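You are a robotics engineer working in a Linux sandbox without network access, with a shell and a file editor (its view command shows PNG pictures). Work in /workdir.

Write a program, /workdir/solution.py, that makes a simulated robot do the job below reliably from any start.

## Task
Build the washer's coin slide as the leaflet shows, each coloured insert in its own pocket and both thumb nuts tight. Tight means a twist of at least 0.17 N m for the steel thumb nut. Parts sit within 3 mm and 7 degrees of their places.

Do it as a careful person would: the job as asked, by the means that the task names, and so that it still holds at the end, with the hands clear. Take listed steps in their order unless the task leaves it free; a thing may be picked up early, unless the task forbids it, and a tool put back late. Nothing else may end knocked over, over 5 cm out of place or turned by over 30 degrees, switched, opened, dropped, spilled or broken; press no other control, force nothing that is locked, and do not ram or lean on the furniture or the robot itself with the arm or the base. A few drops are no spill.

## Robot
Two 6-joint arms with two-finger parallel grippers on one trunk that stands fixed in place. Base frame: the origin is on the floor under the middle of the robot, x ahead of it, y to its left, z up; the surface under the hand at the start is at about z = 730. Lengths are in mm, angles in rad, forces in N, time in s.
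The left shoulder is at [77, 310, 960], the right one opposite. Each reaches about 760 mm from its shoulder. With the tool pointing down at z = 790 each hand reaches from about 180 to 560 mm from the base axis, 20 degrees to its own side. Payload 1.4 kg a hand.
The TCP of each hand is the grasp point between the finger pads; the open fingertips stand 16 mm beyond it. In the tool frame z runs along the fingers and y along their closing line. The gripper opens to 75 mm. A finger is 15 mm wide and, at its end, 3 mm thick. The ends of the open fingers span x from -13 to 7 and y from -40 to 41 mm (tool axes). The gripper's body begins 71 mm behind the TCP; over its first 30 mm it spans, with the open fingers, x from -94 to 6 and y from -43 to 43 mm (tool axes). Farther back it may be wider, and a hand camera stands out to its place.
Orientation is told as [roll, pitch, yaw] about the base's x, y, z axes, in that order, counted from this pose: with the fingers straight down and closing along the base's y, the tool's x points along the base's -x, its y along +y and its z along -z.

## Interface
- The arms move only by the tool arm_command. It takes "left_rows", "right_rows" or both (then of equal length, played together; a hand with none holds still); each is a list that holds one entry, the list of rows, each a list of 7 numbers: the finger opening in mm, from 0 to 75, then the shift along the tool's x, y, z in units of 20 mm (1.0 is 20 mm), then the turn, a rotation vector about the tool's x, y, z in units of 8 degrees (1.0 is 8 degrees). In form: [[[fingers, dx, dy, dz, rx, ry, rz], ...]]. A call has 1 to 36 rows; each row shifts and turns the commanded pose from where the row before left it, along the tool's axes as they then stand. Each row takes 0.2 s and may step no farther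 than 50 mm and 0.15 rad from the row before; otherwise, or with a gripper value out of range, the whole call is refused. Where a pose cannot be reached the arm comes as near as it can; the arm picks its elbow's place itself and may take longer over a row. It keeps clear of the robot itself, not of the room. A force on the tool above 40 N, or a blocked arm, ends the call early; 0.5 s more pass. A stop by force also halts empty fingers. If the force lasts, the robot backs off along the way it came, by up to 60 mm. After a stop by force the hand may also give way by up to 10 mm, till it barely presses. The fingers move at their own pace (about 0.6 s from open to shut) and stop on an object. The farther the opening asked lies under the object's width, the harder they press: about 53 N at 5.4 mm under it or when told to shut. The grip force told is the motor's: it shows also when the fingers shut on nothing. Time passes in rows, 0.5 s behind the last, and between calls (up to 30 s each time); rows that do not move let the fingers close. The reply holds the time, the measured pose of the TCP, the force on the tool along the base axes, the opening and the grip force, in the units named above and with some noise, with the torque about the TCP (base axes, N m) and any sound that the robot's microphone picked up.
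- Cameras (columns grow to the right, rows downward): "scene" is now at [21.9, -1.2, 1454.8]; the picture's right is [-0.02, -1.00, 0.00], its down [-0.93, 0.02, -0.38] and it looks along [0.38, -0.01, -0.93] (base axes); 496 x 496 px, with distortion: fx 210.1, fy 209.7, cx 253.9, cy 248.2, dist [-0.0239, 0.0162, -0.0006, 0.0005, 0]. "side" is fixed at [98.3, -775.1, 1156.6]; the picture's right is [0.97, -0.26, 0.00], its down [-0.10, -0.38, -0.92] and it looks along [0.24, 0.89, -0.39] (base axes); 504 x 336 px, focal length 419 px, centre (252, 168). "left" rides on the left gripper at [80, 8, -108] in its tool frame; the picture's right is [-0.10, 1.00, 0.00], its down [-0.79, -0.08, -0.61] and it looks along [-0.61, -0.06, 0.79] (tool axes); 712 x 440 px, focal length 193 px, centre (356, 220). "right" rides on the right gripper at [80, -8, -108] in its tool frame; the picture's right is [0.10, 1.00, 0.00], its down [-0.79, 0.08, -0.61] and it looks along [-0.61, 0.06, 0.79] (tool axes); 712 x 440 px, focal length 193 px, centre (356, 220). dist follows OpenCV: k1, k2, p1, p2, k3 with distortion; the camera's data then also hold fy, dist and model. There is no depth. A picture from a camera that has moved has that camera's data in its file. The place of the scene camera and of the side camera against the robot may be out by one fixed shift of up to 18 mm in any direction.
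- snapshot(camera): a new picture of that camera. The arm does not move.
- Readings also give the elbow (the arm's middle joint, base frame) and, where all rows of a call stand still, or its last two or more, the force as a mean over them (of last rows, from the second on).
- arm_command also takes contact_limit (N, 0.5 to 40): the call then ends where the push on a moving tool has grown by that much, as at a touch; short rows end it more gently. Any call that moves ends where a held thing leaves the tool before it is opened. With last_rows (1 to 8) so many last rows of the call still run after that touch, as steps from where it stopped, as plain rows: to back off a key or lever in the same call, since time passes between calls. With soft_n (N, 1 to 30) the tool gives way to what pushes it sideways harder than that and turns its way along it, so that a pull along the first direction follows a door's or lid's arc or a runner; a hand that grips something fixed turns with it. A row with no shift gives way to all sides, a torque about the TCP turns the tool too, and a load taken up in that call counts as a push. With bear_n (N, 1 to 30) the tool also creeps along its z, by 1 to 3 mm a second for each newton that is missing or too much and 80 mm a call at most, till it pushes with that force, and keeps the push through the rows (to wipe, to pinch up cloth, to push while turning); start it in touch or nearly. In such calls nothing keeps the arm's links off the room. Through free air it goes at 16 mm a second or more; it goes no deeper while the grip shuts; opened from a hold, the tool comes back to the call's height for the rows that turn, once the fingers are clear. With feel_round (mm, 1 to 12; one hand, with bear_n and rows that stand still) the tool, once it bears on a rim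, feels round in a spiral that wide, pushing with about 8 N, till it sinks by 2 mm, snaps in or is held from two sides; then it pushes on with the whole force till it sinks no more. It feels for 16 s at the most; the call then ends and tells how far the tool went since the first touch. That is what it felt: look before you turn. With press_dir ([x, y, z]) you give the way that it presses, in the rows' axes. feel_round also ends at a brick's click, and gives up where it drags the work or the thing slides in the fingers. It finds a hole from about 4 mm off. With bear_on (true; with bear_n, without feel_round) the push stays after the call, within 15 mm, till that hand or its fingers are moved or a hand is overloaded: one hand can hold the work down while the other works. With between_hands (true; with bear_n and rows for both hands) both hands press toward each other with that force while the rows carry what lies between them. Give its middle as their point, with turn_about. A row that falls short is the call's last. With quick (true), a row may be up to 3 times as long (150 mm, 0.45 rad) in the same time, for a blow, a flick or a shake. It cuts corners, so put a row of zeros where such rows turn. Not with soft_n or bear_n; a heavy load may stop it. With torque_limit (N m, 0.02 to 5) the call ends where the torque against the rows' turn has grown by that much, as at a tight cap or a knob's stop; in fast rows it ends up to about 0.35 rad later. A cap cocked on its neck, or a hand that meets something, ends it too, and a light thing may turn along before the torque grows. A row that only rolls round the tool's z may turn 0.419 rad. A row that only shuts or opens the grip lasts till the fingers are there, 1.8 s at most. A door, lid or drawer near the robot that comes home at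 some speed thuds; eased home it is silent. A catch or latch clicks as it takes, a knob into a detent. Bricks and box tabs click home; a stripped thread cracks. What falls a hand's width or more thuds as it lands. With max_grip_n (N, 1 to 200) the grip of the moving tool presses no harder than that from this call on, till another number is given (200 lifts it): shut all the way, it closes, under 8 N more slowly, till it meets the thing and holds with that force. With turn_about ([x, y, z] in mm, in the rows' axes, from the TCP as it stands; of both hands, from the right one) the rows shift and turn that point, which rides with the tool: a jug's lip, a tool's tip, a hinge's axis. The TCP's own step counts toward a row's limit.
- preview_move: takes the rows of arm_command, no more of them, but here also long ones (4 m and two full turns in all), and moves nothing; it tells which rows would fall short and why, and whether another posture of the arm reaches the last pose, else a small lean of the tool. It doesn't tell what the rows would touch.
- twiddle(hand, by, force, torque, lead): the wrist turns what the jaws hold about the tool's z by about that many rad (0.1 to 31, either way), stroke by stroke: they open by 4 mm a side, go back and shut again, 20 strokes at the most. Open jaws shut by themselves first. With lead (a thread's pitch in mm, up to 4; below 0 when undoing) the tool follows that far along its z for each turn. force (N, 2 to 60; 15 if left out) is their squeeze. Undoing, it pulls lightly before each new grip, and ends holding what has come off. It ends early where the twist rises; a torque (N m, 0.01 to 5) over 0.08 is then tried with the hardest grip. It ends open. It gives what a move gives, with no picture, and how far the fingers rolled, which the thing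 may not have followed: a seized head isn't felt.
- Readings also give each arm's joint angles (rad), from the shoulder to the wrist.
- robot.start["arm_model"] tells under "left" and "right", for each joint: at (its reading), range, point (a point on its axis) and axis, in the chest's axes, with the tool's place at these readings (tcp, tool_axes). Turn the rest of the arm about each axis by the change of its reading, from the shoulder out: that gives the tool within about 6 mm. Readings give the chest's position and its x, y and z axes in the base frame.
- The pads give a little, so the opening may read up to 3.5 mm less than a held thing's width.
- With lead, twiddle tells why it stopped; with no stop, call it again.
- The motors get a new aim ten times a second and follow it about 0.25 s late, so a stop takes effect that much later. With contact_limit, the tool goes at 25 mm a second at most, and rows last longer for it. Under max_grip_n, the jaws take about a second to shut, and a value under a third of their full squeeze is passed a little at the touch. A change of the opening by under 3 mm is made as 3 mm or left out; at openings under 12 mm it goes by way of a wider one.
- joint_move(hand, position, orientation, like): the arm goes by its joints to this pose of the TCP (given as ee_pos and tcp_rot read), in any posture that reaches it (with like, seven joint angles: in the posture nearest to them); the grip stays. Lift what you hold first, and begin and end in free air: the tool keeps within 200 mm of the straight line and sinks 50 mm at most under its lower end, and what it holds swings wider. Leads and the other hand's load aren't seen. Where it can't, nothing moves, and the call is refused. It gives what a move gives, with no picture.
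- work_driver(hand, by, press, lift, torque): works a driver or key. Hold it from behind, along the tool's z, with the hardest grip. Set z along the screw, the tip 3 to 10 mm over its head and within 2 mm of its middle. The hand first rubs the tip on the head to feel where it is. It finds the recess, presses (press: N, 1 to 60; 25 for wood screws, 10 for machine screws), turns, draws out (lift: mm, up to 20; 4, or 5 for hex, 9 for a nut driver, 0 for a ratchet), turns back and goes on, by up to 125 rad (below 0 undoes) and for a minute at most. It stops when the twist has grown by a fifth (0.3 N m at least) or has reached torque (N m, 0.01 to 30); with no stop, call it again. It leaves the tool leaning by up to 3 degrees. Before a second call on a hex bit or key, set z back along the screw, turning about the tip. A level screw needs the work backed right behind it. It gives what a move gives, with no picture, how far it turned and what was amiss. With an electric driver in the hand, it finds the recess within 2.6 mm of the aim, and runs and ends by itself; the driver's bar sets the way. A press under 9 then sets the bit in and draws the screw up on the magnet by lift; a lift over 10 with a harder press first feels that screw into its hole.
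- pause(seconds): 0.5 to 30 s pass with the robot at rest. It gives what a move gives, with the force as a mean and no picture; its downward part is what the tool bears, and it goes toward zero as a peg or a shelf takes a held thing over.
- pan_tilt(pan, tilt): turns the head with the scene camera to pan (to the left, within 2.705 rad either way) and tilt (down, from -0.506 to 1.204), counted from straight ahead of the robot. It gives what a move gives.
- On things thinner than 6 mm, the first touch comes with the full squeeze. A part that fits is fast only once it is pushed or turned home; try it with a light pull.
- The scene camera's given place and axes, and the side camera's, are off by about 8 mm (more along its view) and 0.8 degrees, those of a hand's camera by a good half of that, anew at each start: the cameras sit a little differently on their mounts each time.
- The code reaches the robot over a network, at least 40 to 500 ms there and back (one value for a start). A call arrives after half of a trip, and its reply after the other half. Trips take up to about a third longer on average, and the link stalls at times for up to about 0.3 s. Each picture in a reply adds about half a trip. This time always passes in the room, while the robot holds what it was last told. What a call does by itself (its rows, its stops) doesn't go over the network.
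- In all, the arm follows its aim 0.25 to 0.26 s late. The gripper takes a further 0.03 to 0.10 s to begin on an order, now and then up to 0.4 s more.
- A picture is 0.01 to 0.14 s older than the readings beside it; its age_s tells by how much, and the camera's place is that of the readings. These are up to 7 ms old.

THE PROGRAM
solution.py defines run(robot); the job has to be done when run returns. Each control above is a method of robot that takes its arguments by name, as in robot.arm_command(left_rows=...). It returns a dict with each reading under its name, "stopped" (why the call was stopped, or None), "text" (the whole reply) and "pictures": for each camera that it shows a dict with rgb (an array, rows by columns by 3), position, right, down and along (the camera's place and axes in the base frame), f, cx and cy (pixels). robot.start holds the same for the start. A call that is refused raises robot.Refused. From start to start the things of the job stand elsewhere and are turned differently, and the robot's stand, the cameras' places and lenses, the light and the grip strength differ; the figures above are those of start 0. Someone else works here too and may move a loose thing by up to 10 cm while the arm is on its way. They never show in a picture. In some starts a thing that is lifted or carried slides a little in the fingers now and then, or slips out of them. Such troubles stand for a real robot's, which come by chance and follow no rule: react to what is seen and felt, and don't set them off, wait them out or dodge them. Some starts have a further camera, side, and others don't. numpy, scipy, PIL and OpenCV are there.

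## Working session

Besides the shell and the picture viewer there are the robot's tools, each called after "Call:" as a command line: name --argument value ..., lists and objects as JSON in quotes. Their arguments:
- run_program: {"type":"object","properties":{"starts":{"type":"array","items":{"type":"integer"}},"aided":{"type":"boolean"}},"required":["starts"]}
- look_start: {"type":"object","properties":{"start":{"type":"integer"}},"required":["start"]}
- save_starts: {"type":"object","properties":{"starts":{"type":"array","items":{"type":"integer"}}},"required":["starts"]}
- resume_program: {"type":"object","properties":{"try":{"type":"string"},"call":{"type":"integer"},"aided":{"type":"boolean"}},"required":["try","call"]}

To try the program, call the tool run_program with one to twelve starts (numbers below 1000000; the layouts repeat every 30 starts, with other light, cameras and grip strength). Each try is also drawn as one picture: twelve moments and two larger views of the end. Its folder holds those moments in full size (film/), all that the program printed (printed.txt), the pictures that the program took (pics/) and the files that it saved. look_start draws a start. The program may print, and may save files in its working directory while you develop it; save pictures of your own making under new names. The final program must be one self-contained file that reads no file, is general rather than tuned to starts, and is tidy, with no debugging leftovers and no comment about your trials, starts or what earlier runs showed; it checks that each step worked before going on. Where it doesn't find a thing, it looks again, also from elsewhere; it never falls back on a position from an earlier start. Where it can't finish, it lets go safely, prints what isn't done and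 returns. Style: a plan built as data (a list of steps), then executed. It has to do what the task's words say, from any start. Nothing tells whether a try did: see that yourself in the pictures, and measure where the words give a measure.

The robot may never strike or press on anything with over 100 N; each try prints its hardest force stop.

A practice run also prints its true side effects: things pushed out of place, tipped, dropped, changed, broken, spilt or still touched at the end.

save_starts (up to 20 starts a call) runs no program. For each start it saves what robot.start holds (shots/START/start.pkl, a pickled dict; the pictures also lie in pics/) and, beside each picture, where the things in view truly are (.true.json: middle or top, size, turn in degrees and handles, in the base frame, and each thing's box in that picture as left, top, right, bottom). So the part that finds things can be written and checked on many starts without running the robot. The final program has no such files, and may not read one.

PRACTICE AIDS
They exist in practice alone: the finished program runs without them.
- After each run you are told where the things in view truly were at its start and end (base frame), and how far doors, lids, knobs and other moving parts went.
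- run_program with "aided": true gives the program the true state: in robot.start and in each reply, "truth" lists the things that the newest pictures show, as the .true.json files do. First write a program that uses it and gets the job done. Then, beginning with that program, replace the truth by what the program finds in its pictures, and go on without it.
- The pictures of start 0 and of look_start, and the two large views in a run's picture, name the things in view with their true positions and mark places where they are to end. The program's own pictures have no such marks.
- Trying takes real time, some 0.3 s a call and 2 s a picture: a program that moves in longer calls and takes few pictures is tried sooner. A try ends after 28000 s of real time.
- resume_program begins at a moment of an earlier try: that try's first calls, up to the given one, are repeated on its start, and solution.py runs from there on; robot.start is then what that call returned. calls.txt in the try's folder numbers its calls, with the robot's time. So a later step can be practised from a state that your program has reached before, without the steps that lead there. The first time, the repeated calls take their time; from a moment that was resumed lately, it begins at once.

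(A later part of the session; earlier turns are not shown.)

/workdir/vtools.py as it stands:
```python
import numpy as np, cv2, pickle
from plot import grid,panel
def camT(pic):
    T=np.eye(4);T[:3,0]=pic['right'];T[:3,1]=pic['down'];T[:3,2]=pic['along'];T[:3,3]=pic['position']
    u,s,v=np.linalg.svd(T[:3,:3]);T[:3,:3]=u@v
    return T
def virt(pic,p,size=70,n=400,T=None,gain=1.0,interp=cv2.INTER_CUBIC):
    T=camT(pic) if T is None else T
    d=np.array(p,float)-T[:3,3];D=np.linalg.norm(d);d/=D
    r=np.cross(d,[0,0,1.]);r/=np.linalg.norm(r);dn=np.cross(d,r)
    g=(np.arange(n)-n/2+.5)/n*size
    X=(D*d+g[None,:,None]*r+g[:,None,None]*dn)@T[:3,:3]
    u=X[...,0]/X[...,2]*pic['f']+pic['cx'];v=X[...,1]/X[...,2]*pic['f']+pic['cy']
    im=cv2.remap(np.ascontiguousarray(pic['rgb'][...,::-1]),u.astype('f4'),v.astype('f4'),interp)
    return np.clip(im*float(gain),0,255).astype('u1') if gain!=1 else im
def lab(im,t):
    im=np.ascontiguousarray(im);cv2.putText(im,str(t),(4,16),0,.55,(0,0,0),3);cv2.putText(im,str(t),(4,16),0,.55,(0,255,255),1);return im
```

```bash
cd /workdir && cat src/d_vision.py
```

```text
# ---------------------------------------------------------------- pictures

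class Picture:
    """A picture with the pose of its camera: as told by the robot, and as worked out in the work frame."""

    def __init__(self, data):
        self.rgb = np.ascontiguousarray(data["rgb"])
        self.focal = np.array([data["f"], data.get("fy", data["f"])], float)
        self.centre = np.array([data["cx"], data["cy"]]) - 0.5
        self.distortion = data.get("dist")
        u, _, v = np.linalg.svd(np.column_stack([data["right"], data["down"], data["along"]]))
        self.told = pose(data["position"], u @ v)
        self.pose = self.told
        self.free = np.ones(self.rgb.shape[:2], np.uint8)
        self.thin_edges = None

    def pixels(self, local):
        """Where points given in the camera's own axes show."""
        flat = local[..., :2] / np.maximum(local[..., 2:], 1.0)
        if self.distortion is not None:
            r2 = np.minimum((flat * flat).sum(-1, keepdims=True), 3.0)
            flat = flat * (1 + self.distortion[0] * r2 + self.distortion[1] * r2 * r2)
        return flat * self.focal + self.centre

    def project(self, points):
        return self.pixels((points - self.pose[:3, 3]) @ self.pose[:3, :3])

    def shows(self, pixels):
        return pick(self.free, pixels, cv2.INTER_NEAREST) > 0

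    def grain(self, blur):
        """Twice the direction across the picture's edges, as two channels, smeared over blur pixels."""
        if self.thin_edges is None:
            image = cv2.GaussianBlur(np.sqrt(255 * self.rgb.astype(np.float32) + 2000), (0, 0), 0.7)
            gx, gy = (cv2.Sobel(image, -1, dx, 1 - dx, scale=0.125) for dx in (1, 0))
            doubled = np.dstack([(gx * gx - gy * gy).sum(2), 2 * (gx * gy).sum(2)])
            size, angle = cv2.cartToPolar(doubled[..., 0].copy(), doubled[..., 1].copy())
            rows, columns = np.indices(size.shape, np.float32)
            dx, dy = np.cos(angle / 2), np.sin(angle / 2)
            ridge = np.all([size >= cv2.remap(size, columns + s * dx, rows + s * dy, cv2.INTER_LINEAR)
                            for s in (-1, 1)], 0)
            self.thin_edges = (doubled * (ridge * self.free / (size + 25))[..., None]).astype(np.float16)
        return cv2.GaussianBlur(self.thin_edges.astype(np.float32), (0, 0), blur) * (2.5 * blur)

    def mask(self, shape, T, margin):
        """Rules out the part of the picture that a shape, at T in the camera's axes, fills."""
        self.free = np.zeros_like(self.free)
        self.free[margin:-margin, margin:-margin] = 1
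        for _, corners, middle, _ in shape.solids:
            outline = cv2.convexHull(np.round(self.pixels(front_of(apply(T, corners)))).astype(np.int32))
            cv2.fillConvexPoly(self.free, outline, 0)
            cv2.polylines(self.free, [outline], True, 0, 2 * margin + 1)


def front_of(local, nearest=8.0):
    """Corners of a convex solid, cut off just before the camera's plane."""
    ahead, behind = local[local[:, 2] >= nearest], local[local[:, 2] < nearest]
    cuts = [a + (b - a) * (a[2] - nearest) / (a[2] - b[2]) for a in ahead for b in behind]
    return np.vstack([ahead] + cuts)


def pick(image, pixels, interpolation=cv2.INTER_LINEAR):
    """The image's values at pixels (..., 2); zero outside it."""
    flat = np.asarray(pixels, np.float32).reshape(-1, 2)
    padded = np.zeros((len(flat) // 256 + 1, 256, 2), np.float32)
    padded.reshape(-1, 2)[:len(flat)] = flat
    values = np.concatenate([cv2.remap(image, padded[i:i + 16384], None, interpolation)
                             for i in range(0, len(padded), 16384)])
    return values.reshape((-1,) + image.shape[2:])[:len(flat)].reshape(np.shape(pixels)[:-1] + image.shape[2:])


class Outline:
    """The bits of a body's edges that one picture shows."""

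    def __init__(self, picture, shape, T, others=(), reach=np.inf):
        eye = picture.pose[:3, 3]
        rows = shape.seen_from(apply(inv(T), eye))
        points = apply(T, rows[:, :3])
        keep = picture.shows(picture.project(points)) & (np.linalg.norm(points - eye, axis=1) < reach)
        for other, place in others:
            back = inv(place)
            keep[keep] = ~other.hides(apply(back, points[keep]), apply(back, eye), 0.7)
        self.picture, self.rows, self.share = picture, rows[keep], keep.mean()

    def template(self, T):
        """The bits of edge as points, with the grain that each should lie on, weighted by its length."""
        points = apply(T, self.rows[:, :3])
        along = (self.picture.project(points + 0.1 * self.rows[:, 3:6] @ T[:3, :3].T) - self.picture.project(points)) * 10
        x, y = unit(along).T
        return points, np.c_[y * y - x * x, -2 * x * y] * np.linalg.norm(along, axis=1, keepdims=True) * self.rows[:, 6:]

    def measure(self, T, pivot, spread):
        """Looks for the edges near where they should be.

        Gives the pixels that each bit moves per unit of a twist of the body, how far off it is, its weight,
        and the length of edge that it stands for."""
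        picture, camera = self.picture, self.picture.pose
        points = apply(T, self.rows[:, :3])
        local = (points - camera[:3, 3]) @ camera[:3, :3]
        pixels = picture.pixels(local)
        along = (picture.pixels(local + 0.1 * self.rows[:, 3:6] @ T[:3, :3].T @ camera[:3, :3]) - pixels) * 10
        extent = np.minimum(1.0, np.linalg.norm(along, axis=1) * self.rows[:, 6] / 2.5)
        along = unit(along)
        normal = np.c_[-along[:, 1], along[:, 0]]
        offset, strength = nearest_edge(picture.rgb, pixels, normal, along, spread)
        depth = np.maximum(local[:, 2:], 1.0)
        slope = np.c_[normal, -(normal * local[:, :2]).sum(1, keepdims=True) / depth] * picture.focal[0] / depth
        slope = slope @ camera[:3, :3].T
        weight = extent * np.minimum(strength / 20, 1) / (1 + (offset / (1.5 * spread)) ** 2) ** 2
        return np.c_[slope, np.cross(points - pivot, slope)], offset, weight, extent


def nearest_edge(rgb, pixels, normal, along, spread):
    """Offset along the normal, and strength, of the likeliest step in colour near each pixel."""
    reach = math.ceil(max(2.5, 2.5 * spread))
    offsets = np.arange(-reach - 1, reach + 1.1, 0.5)
    line = pixels[:, None] + offsets[:, None] * normal[:, None]
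    profile = sum(pick(rgb, line + s * along[:, None], cv2.INTER_CUBIC).astype(np.float32) for s in (-0.9, 0, 0.9))
    step = np.linalg.norm(profile[:, 2:] - profile[:, :-2], axis=2) / 3
    middle, offsets = step[:, 1:-1], offsets[2:-2]
    peak = (middle > step[:, 2:]) & (middle >= step[:, :-2]) & (middle > 5)
    score = peak * np.sqrt(middle) * np.exp(-0.5 * (offsets / (1.3 * spread)) ** 2)
    rows, best = np.arange(len(pixels)), score.argmax(1)
    a, b, c = step[rows, best], step[rows, best + 1], step[rows, best + 2]
    found = score[rows, best] > 0
    return found * (offsets[best] + 0.25 * (a - c) / np.minimum(a - 2 * b + c, -1e-6)), found * b


EDGE_NOISE = 0.9


def edge_equations(sightings, pivot, spread):
    """Normal equations of a twist that all the (outline, pose) pairs share, and the share of edge that fits."""
    J, offset, weight, extent = (np.concatenate(x) for x in
                                 zip(*(outline.measure(T, pivot, spread) for outline, T in sightings)))
    weighted = J.T * weight / max(EDGE_NOISE, spread) ** 2
    return weighted @ J, weighted @ offset, weight.sum() / (extent.sum() + 1e-9)


def spreads(widest):
    """Search widths in pixels, narrowing from the widest."""
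    return [s for s in (8, 6, 4.5, 3.3, 2.4, 1.7, 1.2) if s <= widest] + [0.9, 0.6, 0.6]


def align_camera(picture, bodies, others, doubt):
    """Moves the picture's camera so that the bodies' edges fit; doubt is the covariance of its present pose."""
    start, pivot, prior = picture.pose, picture.pose[:3, 3].copy(), np.linalg.inv(doubt)
    for k, spread in enumerate(spreads(np.clip(2 * pixel_doubt(picture, doubt), 1.7, 3.3))):
        if k == 0 or (k % 3 == 0 and spread > 1):
            sightings = [(Outline(picture, shape, T, others + [b for b in bodies if b[0] is not shape], 480), T)
                         for shape, T in bodies]
        H, b, fit = edge_equations(sightings, pivot, spread)
        step = np.linalg.solve(H + prior, -b - prior @ twist_between(picture.pose, start, pivot))
        picture.pose = nudged(picture.pose, step, pivot)
    return H, -b - H @ step, fit


def climb(score, spread, rounds=14, count=300):
    """Random search for the vector that scores best, from zero, first within about the given spread."""
    random = np.random.default_rng(0)
    mean, root = np.zeros(len(spread)), np.diag(spread)
    for _ in range(rounds):
        tried = mean + random.standard_normal((count, len(spread))) @ root.T
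        scores = score(tried)
        elite = tried[np.argsort(-scores)[:count // 8]]
        root = np.linalg.cholesky(0.75 * np.cov(elite.T) + 0.25 * root @ root.T)
        mean = elite.mean(0)
    return mean, scores.max()


def twisted(points, twists, pivot):
    """The points under each of the twists."""
    turns = Rotation.from_rotvec(twists[:, 3:]).as_matrix().astype(np.float32)
    return (points - pivot).astype(np.float32) @ turns.swapaxes(1, 2) + (pivot + twists[:, None, :3]).astype(np.float32)


# ---------------------------------------------------------------- finding the board

def inside(points, bounds, margin=0.0):
    x, y = points[..., 0], points[..., 1]
    return (x > bounds[0] + margin) & (x < bounds[1] - margin) & (y > bounds[2] + margin) & (y < bounds[3] - margin)


def board_pattern():
    """Points on the table, the board and the housing, with how warm and how green each should look."""
    coarse = np.array(list(product(np.arange(-251, 160, 17.0), np.arange(-436, 390, 17.0), [0.0])))
    fine = np.array(list(product(np.arange(-75, 76, 10.0), np.arange(-152, 125, 10.0), [7.9])))
    points = np.vstack([coarse[~inside(coarse, PLINTH, -15)], fine])
    board, plinth, steel = inside(points, BOARD), inside(points, PLINTH), inside(points, HOUSING)
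    points[:, 2] = np.select([steel, plinth, board], [FLOOR_Z, 7.9, 0], TABLE_Z)
    return points, np.c_[board & ~plinth, plinth & ~steel].astype(np.float32)


def match_board(picture, twists):
    """How well the colours of the board's pattern, under each twist of the work frame, agree with the picture."""
    if not hasattr(picture, "tints"):
        r, g, b = np.log(cv2.GaussianBlur(picture.rgb.astype(np.float32), (0, 0), 1.5) + 12).transpose(2, 0, 1)
        picture.tints = np.dstack([r - b, np.maximum(g - r - np.median(g - r), 0), picture.free.astype(np.float32)])
    points, expected = board_pattern()
    seen = pick(picture.tints, picture.project(twisted(points, twists, np.zeros(3))))
    weight = seen[..., 2:] / (seen[..., 2:].sum(1, keepdims=True) + 1e-6)
    a, b = (x - (weight * x).sum(1, keepdims=True) for x in (seen[..., :2], expected))
    agreement = (weight * a * b).sum(1) / np.sqrt((weight * a * a).sum(1) * (weight * b * b).sum(1) + 1e-9)
    return agreement @ [0.7, 0.3] * np.minimum(seen[..., 2].mean(1) * 5, 1)


def locate_board(picture):
    """Pose of the work frame in the base frame, from the head's picture, and how well it agrees."""
    picture.pose = pose([-480, 0, -BOARD_HEIGHT]) @ picture.told
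    grid = np.array(list(product(range(-200, 201, 25), range(-350, 351, 25), [0], [0], [0], (-0.2, 0, 0.2))), float)
    best = grid[np.concatenate([match_board(picture, part) for part in np.array_split(grid, 6)]).argmax()]
    level = np.eye(6)[[0, 1, 5]]
    step, agreement = climb(lambda v: match_board(picture, best + v @ level), [15, 15, 0.08], 8, 120)
    return pose([480, 0, BOARD_HEIGHT]) @ nudged(np.eye(4), best + step @ level, np.zeros(3)), agreement


def pixel_doubt(picture, doubt):
    return picture.focal[0] * math.sqrt(np.trace(doubt[:3, :3]) / 220 ** 2 + np.trace(doubt[3:, 3:])) / 1.6


def rough_camera_pose(picture, doubt):
    """Brings a hand camera's pose near enough for the edges to be fitted; gives the doubt that is left."""
    start, root, found = picture.pose, np.linalg.cholesky(doubt), np.zeros(6)
    lever = np.eye(6)
    lever[:3, 3:] = np.cross(np.eye(3), -start[:3, 3]).T
    to_twist, width = -(lever @ root).T, pixel_doubt(picture, doubt)
    for blur in (b for b in (9.0, 4.5, 2.2) if b < width):
        points, expected = Outline(picture, FIXTURE, np.eye(4), reach=480).template(np.eye(4))
        keep = slice(None, None, len(points) // 400 + 1)
        points, expected, grain, now = points[keep], expected[keep], picture.grain(blur), found
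        expected = (expected / (np.linalg.norm(expected, axis=1).sum() + 1e-9)).astype(np.float32).ravel()

        def score(v):
            seen = np.clip(pick(grain, picture.project(twisted(points, v @ to_twist, np.zeros(3)))), -1, 1)
            tints = match_board(picture, v @ to_twist) if blur > 8 else 0
            return seen.reshape(len(v), -1) @ expected + tints - 0.004 * ((now + v) ** 2).sum(1)

        step = climb(score, np.full(6, min(1.0, 3 * blur / width)), 12, 240)[0]
        found = found + step
        picture.pose = inv(nudged(np.eye(4), step @ to_twist, np.zeros(3))) @ picture.pose
    return np.linalg.inv(np.linalg.inv(doubt) + np.diag(np.r_[[3.0] * 3, [0.012] * 3] ** -2))


def locate_fingers(pictures, mount, opening):
    """Where the camera truly sits on the gripper, from the still outline of the fingers in several pictures."""
    blend = copy.copy(pictures[0])
    grey = np.mean([p.rgb.mean(2) for p in pictures], 0)
    blend.rgb = np.repeat(np.sqrt(255 * grey).astype(np.uint8)[..., None], 3, 2)
    blend.pose, blend.free = mount, np.ones_like(blend.free)
    outline = Outline(blend, gripper_shape(opening), np.eye(4))
    outline.rows = gripper_shape(opening).edges[:, :7]
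    points, pivot = outline.rows[:, :3], mount[:3, 3]
    along = unit(blend.project(points + outline.rows[:, 3:6]) - blend.project(points))
    outward = np.c_[along[:, 1], -along[:, 0]] * -np.sign(points[:, 1:2])
    tips = np.where(points[:, 2] > 11, 3.0, 1.0)
    spread, found = np.r_[[5.0] * 3, [0.008] * 3], np.zeros(6)
    for blur, share in ((3.0, 1.0), (1.0, 0.3)):
        image = cv2.GaussianBlur(np.log(grey + 5).astype(np.float32), (0, 0), blur)

        def score(v):
            pixels = blend.project(twisted(points, -found - v, pivot))
            contrast = pick(image, pixels + blur * outward) - pick(image, pixels - blur * outward)
            return contrast @ tips / tips.sum() - 0.002 * (((found + v) / spread) ** 2).sum(1)

        found = found + climb(score, share * spread)[0]
    blend.pose, prior = nudged(mount, found, pivot), np.diag(spread ** -2)
    for width in spreads(1.2):
        H, b, fit = edge_equations([(outline, np.eye(4))], pivot, width)
        step = np.linalg.solve(H + prior, -b - prior @ twist_between(blend.pose, mount, pivot))
        blend.pose = nudged(blend.pose, step, pivot)
    return twist_between(blend.pose, mount, pivot), H, fit
```

```bash
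cd /workdir && cat src/e_arm.py src/f_views.py src/x_dev.py
```

```text
# ---------------------------------------------------------------- what the readings mean

LINK_WEIGHTS = np.array([11.8, 9.8, 4.4, 3.9, 7.4])
NO_LOAD = 0.0, np.zeros(3)


def weight_torques(hand, q, load):
    """The torques (N m) on the joints from the arm's own weight, and from a load (N, point on the tool)."""
    T, points, axes = chain(hand, q)
    centres = np.vstack([(points[1:4] + points[2:5]) / 2, apply(T, [[-44, 0, -146], [-40, 0, -90], load[1]])])
    levers = np.triu((np.cross(centres - points[:, None], -UP) * axes[:, None]).sum(2), -1) / 1000
    return levers[:, :5] @ LINK_WEIGHTS, levers[:, 5] * load[0]


class Calibration:
    """Where an arm's tool and camera truly are in the work frame, learnt from the camera's pictures.

    Its errors are: a twist of the arm's foot, a twist of the camera's mount, and for each joint
    an offset and a sag under torque. A stance is the joint angles and the torques on them."""

    SPREAD = np.r_[[20] * 3, [0.03] * 3, [4.5] * 3, [0.008] * 3, [0.05] * 6, [0.001, 0.002, 0.003, 0.01, 0.01, 0.01]]
    SLOP = np.diag(np.r_[[0.35] * 3, [0.0012] * 3] ** 2)

    def __init__(self, hand, board):
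        self.hand, self.board = hand, board
        self.sightings = []
        self.fingers = np.zeros(6), np.zeros((6, 6))
        self.covariance = np.diag(self.SPREAD ** 2)
        self.adopt(0 * self.SPREAD)

    def adopt(self, errors):
        self.errors, self.offsets = errors, errors[12:18]
        self.foot = apply(inv(self.board), [60.0, 300.0 * SIDE[self.hand], 960.0])
        self.base = nudged(inv(self.board), errors[:6], self.foot)
        self.mount = nudged(CAMERA_MOUNT[self.hand], errors[6:12], CAMERA_MOUNT[self.hand][:3, 3])

    def stance(self, q, load):
        return q, sum(weight_torques(self.hand, q, load))

    def tool(self, stance):
        return self.base @ forward(self.hand, stance[0] + self.offsets + self.errors[18:] * stance[1])

    def camera(self, stance):
        """The camera's pose, and how it twists with each of the errors."""
        q, torques = stance
        T, points, axes = chain(self.hand, q + self.offsets + self.errors[18:] * torques)
        T, points, axes = self.base @ T, apply(self.base, points), axes @ self.base[:3, :3].T
        camera = T @ self.mount
        foot = np.eye(6)
        foot[:3, 3:] = np.cross(np.eye(3), camera[:3, 3] - self.foot - self.errors[:3]).T
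        joints = np.vstack([np.cross(axes, camera[:3, 3] - points).T, axes.T])
        return camera, np.hstack([foot, np.kron(np.eye(2), T[:3, :3]), joints, joints * torques])

    def expect(self, stance):
        """The camera's pose and its covariance."""
        camera, J = self.camera(stance)
        return camera, J @ self.covariance @ J.T + 2 * self.SLOP

    def learn(self, stance, camera, H, b):
        """Takes in where a picture shows the camera to be: H and b are the normal equations at that pose."""
        soften = np.linalg.inv(np.eye(6) + H @ self.SLOP)
        self.sightings.append((stance, camera, soften @ H, soften @ b))
        self.solve()

    def solve(self):
        for _ in range(3):
            H = np.diag(self.SPREAD ** -2)
            b = -H @ self.errors
            H[6:12, 6:12] += self.fingers[1]
            b[6:12] += self.fingers[1] @ (self.fingers[0] - self.errors[6:12])
            for stance, seen, own_H, own_b in self.sightings:
                camera, J = self.camera(stance)
                miss = twist_between(camera, seen, seen[:3, 3])
                trust = 1 / (1 + miss @ own_H @ miss / 30) if len(self.sightings) > 4 and _ else 1
                H += trust * J.T @ own_H @ J
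                b += trust * J.T @ (own_b - own_H @ miss)
            self.covariance = np.linalg.inv(H)
            self.adopt(self.errors + self.covariance @ b)

    def reach(self, poses):
        """Rough joint readings for tool poses, and the room that they leave to the joints' limits."""
        return inverse(self.hand, inv(self.base) @ poses, self.offsets)

    def aim(self, T, load):
        q, torques = self.stance(self.reach(T)[0], load)
        return q - self.errors[18:] * torques


# ---------------------------------------------------------------- moving an arm
# Friction stops each joint short of its command, by a lag that grows with the torque that the joint bears.

IDLE_LAGS = np.array([[-11, -8, -8, -12, -13, -13], [10, 4, 4, 13, 13, 12]]) / 1000
LOAD_LAGS = np.array([[0, -2.6, -2.2, -5.5, -18, 0], [0, 1.9, 1.6, 4.5, 16, 0]]) / 1000
PLAY = np.array([3.0, 1.5, 0.8, 1.0, 2.0, 1.3]) / 1000
STEP_NOISE = np.array([1.7, 3.0, 7.0, 3.5, 2.0, 2.0]) / 1000
STIFFNESS = np.array([80.0, 80.0, 80.0, 5.0, 5.0, 5.0])
LATE_ROWS = np.array([0.0, 0.0, 0.0, 1.1, 1.1, 1.1])
READING_WEIGHTS = np.r_[[0.15] * 3, [0.0007] * 3] ** -2
JOINT_SETS = np.array(list(product((0, 1), repeat=6)))[1:]
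TRACE = []


class Arm:
    """Moves one arm in the work frame."""

    def __init__(self, robot, hand):
        self.robot, self.hand = robot, hand
        self.model = Calibration(hand, pose([480, 0, BOARD_HEIGHT]))
        self.opening, self.load = FULL_OPENING, NO_LOAD
        self.extra_lags = np.zeros((2, 6))
        self.command = None
        self.read(robot.start)

    def read(self, reply):
        self.reply, self.width = reply, reply[self.hand + "_gripper_width"]
        q = np.array(reply[self.hand + "_joint angles"])[[0, 1, 3, 4, 5, 6]]
        turn = Rotation.from_euler("xyz", reply[self.hand + "_tcp_rot"]).as_matrix() @ TOOL_DOWN
        self.refine(q, pose(reply[self.hand + "_ee_pos"], turn))

    def refine(self, q, told):
        """Works out the joint angles from their readings, a reading of the tool's pose and the motors' play."""
        J = jacobian(self.hand, q)
        miss, weighted = twist_between(told, forward(self.hand, q), told[:3, 3]), J.T * READING_WEIGHTS
        self.q = self.reading = q + np.linalg.solve(weighted @ J + READING_WEIGHTS[-1] * np.eye(6), weighted @ miss)
        if self.command is not None:
            back, forth = self.lags(q)
            self.q = self.q - PLAY * np.clip((2 * (self.command - self.q) - back - forth) / (forth - back), -1.2, 1.2)

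    def lags(self, q):
        """The lag of each joint, going backward and forward."""
        own, borne = weight_torques(self.hand, q, self.load)
        return IDLE_LAGS + LOAD_LAGS * np.abs(own + borne) - borne / STIFFNESS + self.extra_lags

    def stance(self):
        return self.model.stance(self.q, self.load)

    def tool(self):
        return self.model.tool(self.stance())

    def recommand(self):
        """Gives the arm a fresh command where it stands, so that the command is known again."""
        self.extra_lags -= self.extra_lags.mean(0)
        self.command = np.clip(self.q + self.lags(self.q).mean(0), JOINT_LOW + 0.01, JOINT_HIGH - 0.01)
        T = forward(self.hand, self.command)
        angles = Rotation.from_matrix(T[:3, :3] @ TOOL_DOWN).as_euler("xyz")
        self.read(self.robot.joint_move(hand=self.hand, position=T[:3, 3].tolist(), orientation=angles.tolist(),
                                        like=np.insert(self.command, 2, 0).tolist()))

    def span(self, a, b):
        """The length of a step between joint angles, in rows of the greatest size."""
        speed = jacobian(self.hand, (a + b) / 2) @ (b - a)
        return max(np.linalg.norm(speed[:3]) / 48, np.linalg.norm(speed[3:]) / 0.143, np.abs(b - a).max() / 0.25)

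    def send(self, commands, **options):
        """Plays a list of joint commands; tells whether all of them ran."""
        rows, last = [], self.command
        for q in np.clip(commands, JOINT_LOW + 0.002, JOINT_HIGH - 0.002):
            poses = [forward(self.hand, x) for x in np.linspace(last, q, int(self.span(last, q)) + 2)]
            for step in (inv(a) @ b for a, b in zip(poses, poses[1:])):
                rows.append(np.r_[self.opening, step[:3, 3] / 20, rotvec(step[:3, :3]) / (8 * DEG)].round(6).tolist())
            last = q
        self.command = last
        for first in range(0, len(rows), 36):
            reply = self.robot.arm_command(**{self.hand + "_rows": [rows[first:first + 36]]}, **options)
            if reply["stopped"] or any("out of reach" in key for key in reply):
                self.command = None
                break
        self.read(reply)
        return self.command is not None

    def follow(self, way, pace, rest=2):
        """Leads the joints along a way, by about pace mm a row; joints that stay are left slack."""
        if self.command is None:
            self.recommand()
        way = np.vstack([self.q, way])
        lengths = np.cumsum([0] + [48 * self.span(a, b) + 1e-6 for a, b in zip(way, way[1:])])
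        count = int(lengths[-1] / pace) + 2
        speeds = np.minimum(np.minimum(np.arange(count), np.arange(count)[::-1]) + 1, 2.4)
        path = np.array([np.interp(np.cumsum(speeds) / speeds.sum() * lengths[-1], lengths, x) for x in way.T]).T
        commands, sense, reached = [], np.zeros(6), self.q
        for q, step in zip(path, np.diff(np.vstack([self.q, path]), axis=0)):
            moving = np.abs(q - reached) > 0.0006
            sense, reached = np.where(moving, np.sign(q - reached), sense), np.where(moving, q, reached)
            back, forth = self.lags(q)
            held = q + (back + forth) / 2 + sense * (forth - back) / 2
            commands.append(held + LATE_ROWS * step)
        return self.send(commands + [held] * rest)

    def learn_lags(self, start, end):
        """Takes in how far the joints stopped from the end of a gentle move in free air."""
        asked = np.sign(end - start) * (np.abs(end - start) > 0.001)
        surprise = np.clip(end - self.q, -0.012, 0.012) * (asked != 0)
        surprise = np.where(np.abs(self.q - start) > 0.0012, surprise, surprise + 0.002 * asked)
        self.extra_lags += surprise * (0.35 + 0.15 * asked * [[-1], [1]])

    def line(self, goal, pace=8.0, free=True):
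        """Moves the tool straight to a pose."""
        start, q = self.tool(), self.q
        twist = twist_between(goal, start, start[:3, 3])
        way = [self.model.aim(nudged(start, s * twist, start[:3, 3]), self.load) for s in np.arange(1, 7) / 6]
        done = self.follow(way, pace)
        if done and free:
            self.learn_lags(q, way[-1])
        return done

    def miss(self, goal, point):
        """The twist from the tool to the goal, about a point given in the tool's axes."""
        T = self.tool()
        return twist_between(goal, T, apply(T, point))

    def nudge(self, goal, point, tolerances, free=True, pace=3.5):
        """A short, fine move of a point on the tool, made with those joints that add the least noise."""
        T, start = self.tool(), self.q
        J = np.kron(np.eye(2), self.model.base[:3, :3]) @ jacobian(self.hand, self.q + self.model.offsets)
        J[:3] += np.cross(J[3:].T, T[:3, :3] @ point).T
        J, miss = J / tolerances[:, None], self.miss(goal, point) / tolerances
        A = J * JOINT_SETS[:, None]
        steps = np.linalg.solve(A.swapaxes(1, 2) @ A + 30 * np.eye(6), (miss @ A)[..., None])[..., 0]
        costs = ((steps @ J.T - miss) ** 2).sum(1) + 0.7 * ((A * STEP_NOISE) ** 2).sum((1, 2))
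        end = start + steps[costs.argmin()]
        done = self.follow([end], pace, 3)
        if done and free:
            self.learn_lags(start, end)
        return done

    def settle(self, goal, point, tolerances, tries=6):
        """Nudges till the point is within the tolerances (x, y, z and three turns) of its place."""
        for left in range(tries, -1, -1):
            TRACE.append(self.miss(goal, point))
            if np.abs(self.miss(goal, point) / tolerances).max() < 1:
                return True
            if not left or not self.nudge(goal, point, tolerances):
                return False

    def travel(self, goal, terrain, points, clearance=15.0):
        """Goes to a tool pose by the joints, rising over whatever is in the way."""
        start, end = self.model.reach(np.array([self.tool(), goal]))[0]
        poses = np.array([self.model.base @ forward(self.hand, q + self.model.offsets)
                          for q in np.linspace(start, end, int(2.5 * self.span(start, end)) + 3)])
        needed = poses[:, 2, 3] + terrain.depth(poses, points, 2) + clearance
        level = np.linspace(poses[0, 2, 3], poses[-1, 2, 3], len(poses))
        needed = np.max([np.pad(needed, 2, "edge")[k:k + len(poses)] for k in range(5)] + [level], 0)
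        poses[:, 2, 3] = np.minimum(np.maximum.accumulate(needed), np.maximum.accumulate(needed[::-1])[::-1])
        return self.follow([self.model.aim(T, self.load) for T in list(poses) + [goal]], 36.0)

    def snapshot(self):
        """A picture of the hand's camera, posed as the readings suggest."""
        picture = Picture(self.robot.snapshot(camera=self.hand)["pictures"][self.hand])
        self.refine(self.reading, picture.told @ inv(CAMERA_MOUNT[self.hand]))
        picture.stance = self.stance()
        picture.pose, picture.doubt = self.model.expect(picture.stance)
        picture.mask(gripper_shape(round(self.width)), inv(self.model.mount), 4)
        return picture


# ---------------------------------------------------------------- choosing where to look from

def sight_lines(cameras, points, sample, terrain):
    """Direction from each camera to each point, and how sharply it shows there (0 where it is hidden)."""
    rays = (points - cameras[:, None, :3, 3]).astype(np.float32)
    local = rays @ cameras[:, :3, :3].astype(np.float32)
    distance = np.linalg.norm(rays, axis=2)
    visible = sample.shows(sample.pixels(local)) & (local[..., 2] > 0.5 * distance)
    directions = rays / distance[..., None]
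    for back in (22, 32, 45, 65):
        passing = points.astype(np.float32) - back * directions
        visible &= terrain.heights[cells(passing)] < passing[..., 2]
    return directions, visible * np.minimum(-1.6 * directions[..., 2], 1) / np.maximum(distance / 170, 1) ** 3


def choose_views(arm, terrain, points, pictures, count, lowest):
    """Tool poses whose pictures add most to what the given ones show of the points."""
    foot, poses = arm.model.foot, []
    low, high = points[:, :2].min(0) - [160, 110], points[:, :2].max(0) + [20, 110]
    turns = np.array([tool_turn(yaw, tilt) for yaw, tilt in product((-1.4, -0.7, 0, 0.7, 1.4), (-0.3, 0.05, 0.4, 0.7))])
    for x, y, z in product(np.arange(low[0], high[0], 40), np.arange(low[1], high[1], 40), (lowest, lowest + 45)):
        poses.append(np.tile(pose([x, y, z]), (len(turns), 1, 1)))
        poses[-1][:, :3, :3] = rz(math.atan2(y - foot[1], x - foot[0])) @ turns
    poses = np.concatenate(poses)
    q, room = arm.model.reach(poses)
    good = (room > 0.12) & (q[:, 0] < 1.0) & (q[:, 2] < 2.65)
    good[good] = terrain.depth(poses[good], gripper_points(FULL_OPENING), 2) < -0.4 * lowest
    poses, q = poses[good], q[good]
    if not len(poses):
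        return []
    sample = Picture(arm.robot.start["pictures"][arm.hand])
    sample.mask(gripper_shape(FULL_OPENING), inv(arm.model.mount), 16)
    directions, sharpness = sight_lines(poses @ arm.model.mount, points, sample, terrain)
    known = np.tile(0.03 * np.eye(3), (len(points), 1, 1))

    def take_in(d, s):
        known[:] += s[:, None, None] * (np.eye(3) - d[:, :, None] * d[:, None, :])

    for picture in pictures:
        take_in(*(x[0] for x in sight_lines(picture.pose[None], points, picture, terrain)))
    chosen = []
    for _ in range(count):
        doubt = np.linalg.inv(known).astype(np.float32)
        along = (directions.swapaxes(0, 1) @ doubt * directions.swapaxes(0, 1)).sum(2).T
        gain = np.log1p(sharpness * (np.trace(doubt, axis1=1, axis2=2) - along)).sum(1)
        novelty = np.min([np.abs(q - q[k]).max(1) for k in chosen] + [np.ones(len(q))], 0)
        chosen.append((gain * (1 + 0.5 * novelty)).argmax())
        take_in(directions[chosen[-1]], sharpness[chosen[-1]])
    ordered, last = [], arm.q
    while chosen:
        ordered.append(chosen.pop(np.abs(q[chosen] - last).max(1).argmin()))
        last = q[ordered[-1]]
    return list(poses[ordered])


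import pickle, time
class Spy:
    """dev: wraps the robot and logs calls"""
    def __init__(s,r): s._r=r; s.start=r.start; s.Refused=r.Refused; s.calls=[]; s.truth=r.start.get('truth'); s.arms={}
    def __getattr__(s,n):
        f=getattr(s._r,n)
        def g(**kw):
            t=time.time(); r=f(**kw)
            if isinstance(r,dict):
                s.calls.append((n,kw,{k:v for k,v in r.items() if k not in('pictures','truth')},time.time()-t))
                if r.get('truth'): s.truth=r['truth']
                if r.get('stopped') or any('out of reach' in k for k in r): print('STOP',len(s.calls),n,r.get('stopped'),[(k,v) for k,v in r.items() if 'out of reach' in k])
            return r
        return g
MOVES=[]
_send=Arm.send
def send(self,commands,**o):
    q0=self.q.copy();c0=self.command.copy();r=_send(self,commands,**o)
    MOVES.append(dict(hand=self.hand,q0=q0,c0=c0,cs=np.array(commands),q=self.q.copy(),ok=r,t=self.reply['t'],load=self.load,rd=self.reading.copy()));return r
Arm.send=send
```

```bash
cd /workdir && cat lib.py exp_survey.py t5.py mk.sh
```

```text
import glob,pickle,json,time,sys,os
for f in sorted(glob.glob('/workdir/src/[a-w]_*.py')): exec(compile(open(f).read(),f,'exec'))
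from vtools import lab,grid,panel
np.set_printoptions(precision=2,suppress=True,linewidth=200)
def truth0(s): return json.load(open(glob.glob(f'/workdir/shots/{s}/pics/*scene*.true.json')[0]))['things']
def true_fixture(th):
    p=[t for t in th if t['name']=='price plate'][0];R=rz((p['yaw']+90)*DEG)
    return pose(np.r_[p['centre'][:2],740]-R@[*HOLDER,0],R)
def zoomed(pic,bodies,p,size,n=400,gain=1.,cols=((255,0,255),(0,255,0),(255,255,0),(0,0,255))):
    T=pic.pose;d=np.array(p,float)-T[:3,3];D=np.linalg.norm(d);d/=D;r=unit(np.cross(d,[0,0,1.]));dn=np.cross(d,r)
    g=(np.arange(n)-n/2+.5)/n*size;X=T[:3,3]+D*d+g[None,:,None]*r+g[:,None,None]*dn
    im=np.ascontiguousarray(np.clip(pick(pic.rgb,pic.project(X),cv2.INTER_CUBIC)[...,::-1]*gain,0,255).astype('u1'))
    for k,(s,F) in enumerate(bodies):
        Y=apply(F,Outline(pic,s,F,[b for j,b in enumerate(bodies) if j!=k]).rows[:,:3])-T[:3,3]
        for a,b in np.c_[Y@r,Y@dn]/np.maximum(Y@d,1)[:,None]*D/size*n+n/2-.5:
            if 0<a<n and 0<b<n: cv2.circle(im,(int(a*8),int(b*8)),8,cols[k%len(cols)],-1,cv2.LINE_AA,3)
    return im
def whole(pic,bodies,s=1.):
    im=np.ascontiguousarray(pic.rgb[...,::-1]).copy();im[pic.free==0]=im[pic.free==0]//2+60;im=cv2.resize(im,None,fx=s,fy=s,interpolation=cv2.INTER_CUBIC)
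    for sh,F in bodies:
        for a,b in (pic.project(apply(F,Outline(pic,sh,F).rows[:,:3]))+.5)*s-.5: cv2.circle(im,(int(a*8),int(b*8)),4,(255,0,255),-1,cv2.LINE_AA,3)
    return im
def load_pics(d):
    out={}
    for h,v in d['pics'].items():
        out[h]=[]
        for x in v: p=Picture.__new__(Picture);p.__dict__.update(x);p.thin_edges=None;out[h].append(p)
    return out

def run(robot):
    robot=Spy(robot);t0=time.process_time()
    arms={h:Arm(robot,h) for h in SIDE}
    scene=Picture(robot.start["pictures"]["scene"]);B,ag=locate_board(scene)
    wide=Shape(50.).solid(raised(rectangle(-2,170,-290,290),0),raised(rectangle(148,170,-290,290),268),())
    def terr(B): return Terrain(height_map([(FIXTURE,np.eye(4)),(wide,pose([135,0,-10])),(DECK,inv(B)),(Shape(50.).box(-250,130,-390,360,0,45,edges=()),np.eye(4))]))
    terrain=terr(B);P=gripper_points(FULL_OPENING)
    def park(a):
        T=a.model.base@pose([230,480*SIDE[a.hand],960],tool_turn(.8*SIDE[a.hand],0));a.travel(T,terrain,P,40)
    for a in arms.values(): a.model=Calibration(a.hand,B);park(a)
    sd=robot.snapshot(camera="scene")["pictures"]["scene"];scene=Picture(sd);B,ag=locate_board(scene);terrain=terr(B)
    out=dict(B=B,scene=sd,truth0=robot.start.get('truth'),pics={},start={h:robot.start['pictures'][h] for h in SIDE});allp=[]
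    for h,a in arms.items():
        a.model=Calibration(h,B)
        pts=np.array(list(product(np.arange(-255,171,30.),np.arange(-30,410,30.)*SIDE[h]-15,[12.])))
        core=np.array(list(product((-200,-60,0,60,100),(-290,-210,-130,-60,0,60,110,200),[25.])))
        core=np.vstack([core]+[core[inside(core,PLINTH,-5)]]*2)
        views=choose_views(a,terrain,core,[],3,170)+choose_views(a,terrain,pts,[],8,105);out['pics'][h]=[]
        for T in views:
            a.travel(T,terrain,P,30);p=a.snapshot();out['pics'][h].append(p);MOVES[-1]['snap']=a.q.copy()
        rng=np.random.default_rng();out['fine',h]=[]
        for k in range(3):
            while 1:
                T=pose([rng.uniform(-60,60),rng.uniform(-100,100),110],tool_turn(rng.uniform(-1.6,1.6),rng.uniform(0,.6)))
                if a.model.reach(np.array([T,pose([0,0,40])@T,pose([0,0,-20])@T]))[1].min()>.1: break
            up=lambda z:pose([0,0,z])@T;err=lambda z:twist_between(up(z),a.tool(),a.tool()[:3,3])
            tol=np.r_[.6,.6,2.5,.02,.02,.02];o=np.zeros(3)
            a.travel(up(35),terrain,P,20);e=[err(35)];a.line(T);del TRACE[:];ok=a.settle(T,o,tol);tr=list(TRACE)
            for z in(-7,-16,-10): a.nudge(up(z),o,tol);e.append(err(z))
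            a.line(up(10));e.append(err(10))
            out['fine',h].append((e,tr,ok))
        park(a)
    out['pics']={h:[p.__dict__ for p in v] for h,v in out['pics'].items()}
    out['moves']=MOVES;out['calls']=robot.calls
    pickle.dump(out,open('log.pkl','wb'));print('agree',round(ag,2),'cpu',round(time.process_time()-t0))
from lib import *
def calib(d,P,h):
    m=Calibration(h,d['B'])
    tw,H,fit=locate_fingers(P,CAMERA_MOUNT[h],75.)
    m.fingers=(tw,np.linalg.inv(np.linalg.inv(H)+np.diag(np.r_[[1.]*3,[.003]*3]**2)));m.solve()
    todo=list(P)
    for p in todo: p.mask(gripper_shape(75),inv(m.mount),4)
    def worth(p):
        p.pose,p.doubt=m.expect(p.stance);pts,e=Outline(p,FIXTURE,np.eye(4),reach=480).template(np.eye(4));return np.linalg.norm(e,axis=1).sum()
    while todo:
        p=max(todo,key=worth);todo.remove(p)
        D=rough_camera_pose(p,p.doubt*3);p.H,p.b,p.fit=align_camera(p,[(FIXTURE,np.eye(4))],[],D)
        if p.fit>.3: m.learn(p.stance,p.pose,p.H,p.b)
    return m
if __name__=='__main__':
  ims=[]
  for run,h in (('008_start12','left'),('008_start0','right'),('008_start5','right')):
    d=pickle.load(open(f'runs/{run}/log.pkl','rb'));P=load_pics(d)[h];m=calib(d,P,h);E=[]
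    for p in P:
        r=twist_between(m.camera(p.stance)[0],p.pose,p.pose[:3,3]);e=math.sqrt(r@p.H@r);E.append(e*(p.fit>.3)+(p.fit<.4)*20)
        print(run,round(p.fit,2),r[:3],r[3:]/DEG,round(e),p.stance[0],p.stance[2])
    ims+=[whole(P[k],[(FIXTURE,np.eye(4))],1.25) for k in np.argsort(E)[-2:]]
  grid(ims,2,'v/a.png')
#!/bin/bash
cd /workdir; cat src/[a-w]_*.py src/x_dev.py "$@" > solution.py; python -m py_compile solution.py
```

```bash
cd /workdir; cat vtools.py; cat src/x1.py | head -30; ls runs; ls shots/0 shots/0/pics; python -c "
import json,glob
print(json.dumps(json.load(open(glob.glob('shots/0/pics/*scene*.true.json')[0])))[:4000])"
```

```text
import numpy as np, cv2, pickle
from plot import grid,panel
def camT(pic):
    T=np.eye(4);T[:3,0]=pic['right'];T[:3,1]=pic['down'];T[:3,2]=pic['along'];T[:3,3]=pic['position']
    u,s,v=np.linalg.svd(T[:3,:3]);T[:3,:3]=u@v
    return T
def virt(pic,p,size=70,n=400,T=None,gain=1.0,interp=cv2.INTER_CUBIC):
    T=camT(pic) if T is None else T
    d=np.array(p,float)-T[:3,3];D=np.linalg.norm(d);d/=D
    r=np.cross(d,[0,0,1.]);r/=np.linalg.norm(r);dn=np.cross(d,r)
    g=(np.arange(n)-n/2+.5)/n*size
    X=(D*d+g[None,:,None]*r+g[:,None,None]*dn)@T[:3,:3]
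    u=X[...,0]/X[...,2]*pic['f']+pic['cx'];v=X[...,1]/X[...,2]*pic['f']+pic['cy']
    im=cv2.remap(np.ascontiguousarray(pic['rgb'][...,::-1]),u.astype('f4'),v.astype('f4'),interp)
    return np.clip(im*float(gain),0,255).astype('u1') if gain!=1 else im
def lab(im,t):
    im=np.ascontiguousarray(im);cv2.putText(im,str(t),(4,16),0,.55,(0,0,0),3);cv2.putText(im,str(t),(4,16),0,.55,(0,255,255),1);return im
def run(robot):
    D=Dev(robot)
    park={h:pose([250,430*SIDE[h],930],tool_turn(.5*SIDE[h],0)) for h in SIDE}
    for h in SIDE: D.goT(h,park[h])
    h='right'
    D.goT(h,pose([330,-150,900],tool_turn(.3,0)))
    def probe(T,step):
        T0=forward(h,D.cmd[h]);E=inv(T0)@T
        rows=[[75]+list(map(float,E[:3,3]/20))+list(map(float,rotvec(E[:3,:3])/(8*DEG)))]+[[75]+list(map(float,T[:3,:3].T@np.array(step,float)/20))+[0,0,0]]*35
        return robot.preview_move(right_rows=[rows])['text'][:170]
    with open('probe.txt','w') as f:
      for z in (750,800,850):
        for yaw,t in ((0,0),(0,-15),(0,-30),(0,20),(45,0),(90,0),(90,20),(135,0),(-45,0)):
            print('x from 320 by 5, z',z,yaw,t,probe(pose([320,-100,z],tool_turn(yaw*DEG,t*DEG)),[-5,0,0]),file=f)
      for x,yaw,t in ((130,90,0),(200,0,0),(230,0,30),(200,0,30)):
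            print('z from 960 by 5, x',x,yaw,t,probe(pose([x,-50,960],tool_turn(yaw*DEG,t*DEG)),[0,0,-5]),file=f)
    parts=[('yellow',[210,-187,743]),('nutside',[195,-265,740]),('plate',[329,-230,761]),('blue',[348,-323,734]),('black',[405,-289,753]),('nut',[490,-115,745]),('black2',[587,-273,743]),('racks',[450,-200,745])]
    for name,p in parts:
        for dy,t,z in ((-70,30,825),(0,30,825),(70,30,825),(105,20,815)):
            if not D.view(h,p,radial(h,p)+dy*DEG,t*DEG,z,name): D.view(h,p,radial(h,p)+dy*DEG,0,z,name)
    D.goT(h,pose([350,350*SIDE[h],900],tool_turn(0,0)))
    # the left gripper as the right camera sees it
    D.goT('right',pose([400,-60,900],tool_turn(90*DEG,45*DEG)))
    for w in (75,20):
        D.w['left']=w
        for yaw in (-140,-90,-45,0,60):
            if D.goT('left',pose([390,130,830],tool_turn(yaw*DEG,0)),4): D.snap('right','grip'); D.snap('left','gripself')
    D.save()
003_start2
004_start0
005_start0
005_start1
005_start2
005_start3
006_start0
007_start0
008_start0
008_start12
008_start21
008_start5
009_start1
009_start2
009_start3
009_start4
010_start6
011_start6
012_start6
013_start10
013_start7
013_start8
013_start9
shots/0:
pics
start.pkl

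shots/0/pics:
000_left.json
000_left.png
000_left.true.json
000_right.json
000_right.png
000_right.true.json
000_scene.json
000_scene.png
000_scene.true.json
000_side.json
000_side.png
000_side.true.json
{"time_s": 0.0, "things": [{"name": "coin carrier", "centre": [294.0, 31.0, 765.0], "size": [202.0, 58.0, 34.0], "yaw": -107.0, "tilt": 10, "foot_top_z": [740.0, 790.0], "box": [212, 238, 271, 269]}, {"name": "guide roller", "centre": [592.0, 114.0, 749.0], "size": [18.0, 18.0, 18.0], "yaw": 54.0, "tilt": 0, "foot_top_z": [740.0, 758.0], "box": [220, 184, 224, 190]}, {"name": "guide roller", "centre": [355.0, 182.0, 749.0], "size": [18.0, 18.0, 18.0], "yaw": -12.0, "tilt": 0, "foot_top_z": [740.0, 758.0], "box": [197, 236, 204, 242]}, {"name": "guide roller", "centre": [570.0, 237.0, 749.0], "size": [18.0, 18.0, 18.0], "yaw": 55.0, "tilt": 0, "foot_top_z": [740.0, 758.0], "box": [189, 189, 194, 195]}, {"name": "guide roller", "centre": [483.0, 384.0, 739.0], "size": [18.0, 18.0, 18.0], "yaw": 0.0, "tilt": 90, "foot_top_z": [728.0, 750.0], "box": [150, 210, 157, 215]}, {"name": "return spring", "centre": [485.0, 254.0, 748.0], "size": [44.0, 16.0, 16.0], "yaw": -21.0, "tilt": 0, "foot_top_z": [740.0, 756.0], "box": [180, 204, 189, 216]}, {"name": "return spring", "centre": [629.0, 344.0, 738.0], "size": [44.0, 16.0, 16.0], "yaw": 82.0, "tilt": 0, "foot_top_z": [730.0, 746.0], "box": [163, 181, 174, 185]}, {"name": "ratchet bar", "centre": [271.0, -224.0, 750.0], "size": [51.0, 12.0, 21.0], "yaw": -96.0, "tilt": 0, "foot_top_z": [740.0, 761.0], "box": [306, 256, 322, 261]}, {"name": "yellow coin insert", "centre": [210.0, -187.0, 743.0], "size": [26.0, 8.0, 27.0], "yaw": -35.0, "tilt": 0, "foot_top_z": [730.0, 757.0], "box": [301, 271, 309, 280]}, {"name": "black blank insert",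 "centre": [587.0, -273.0, 743.0], "size": [26.0, 8.0, 27.0], "yaw": -174.0, "tilt": 90, "foot_top_z": [730.0, 756.0]}, {"name": "blue coin insert", "centre": [348.0, -323.0, 734.0], "size": [26.0, 8.0, 27.0], "yaw": 21.0, "tilt": 90, "foot_top_z": [730.0, 738.0], "box": [332, 235, 341, 244]}, {"name": "green coin insert", "centre": [359.0, -240.0, 753.0], "size": [26.0, 8.0, 27.0], "yaw": -178.0, "tilt": 0, "foot_top_z": [740.0, 767.0], "box": [313, 231, 318, 239]}, {"name": "black blank insert", "centre": [405.0, -289.0, 753.0], "size": [26.0, 8.0, 27.0], "yaw": 127.0, "tilt": 0, "foot_top_z": [740.0, 767.0]}, {"name": "yellow coin insert", "centre": [567.0, -145.0, 753.0], "size": [26.0, 8.0, 27.0], "yaw": -13.0, "tilt": 0, "foot_top_z": [740.0, 767.0]}, {"name": "chute cover", "centre": [371.0, 311.0, 760.0], "size": [142.0, 100.0, 26.0], "yaw": -67.0, "tilt": 7, "foot_top_z": [736.0, 784.0], "box": [146, 218, 188, 256]}, {"name": "price plate", "centre": [329.0, -230.0, 761.0], "size": [43.0, 5.0, 42.0], "yaw": -96.0, "tilt": 0, "foot_top_z": [740.0, 782.0], "box": [307, 238, 322, 244]}]}
```

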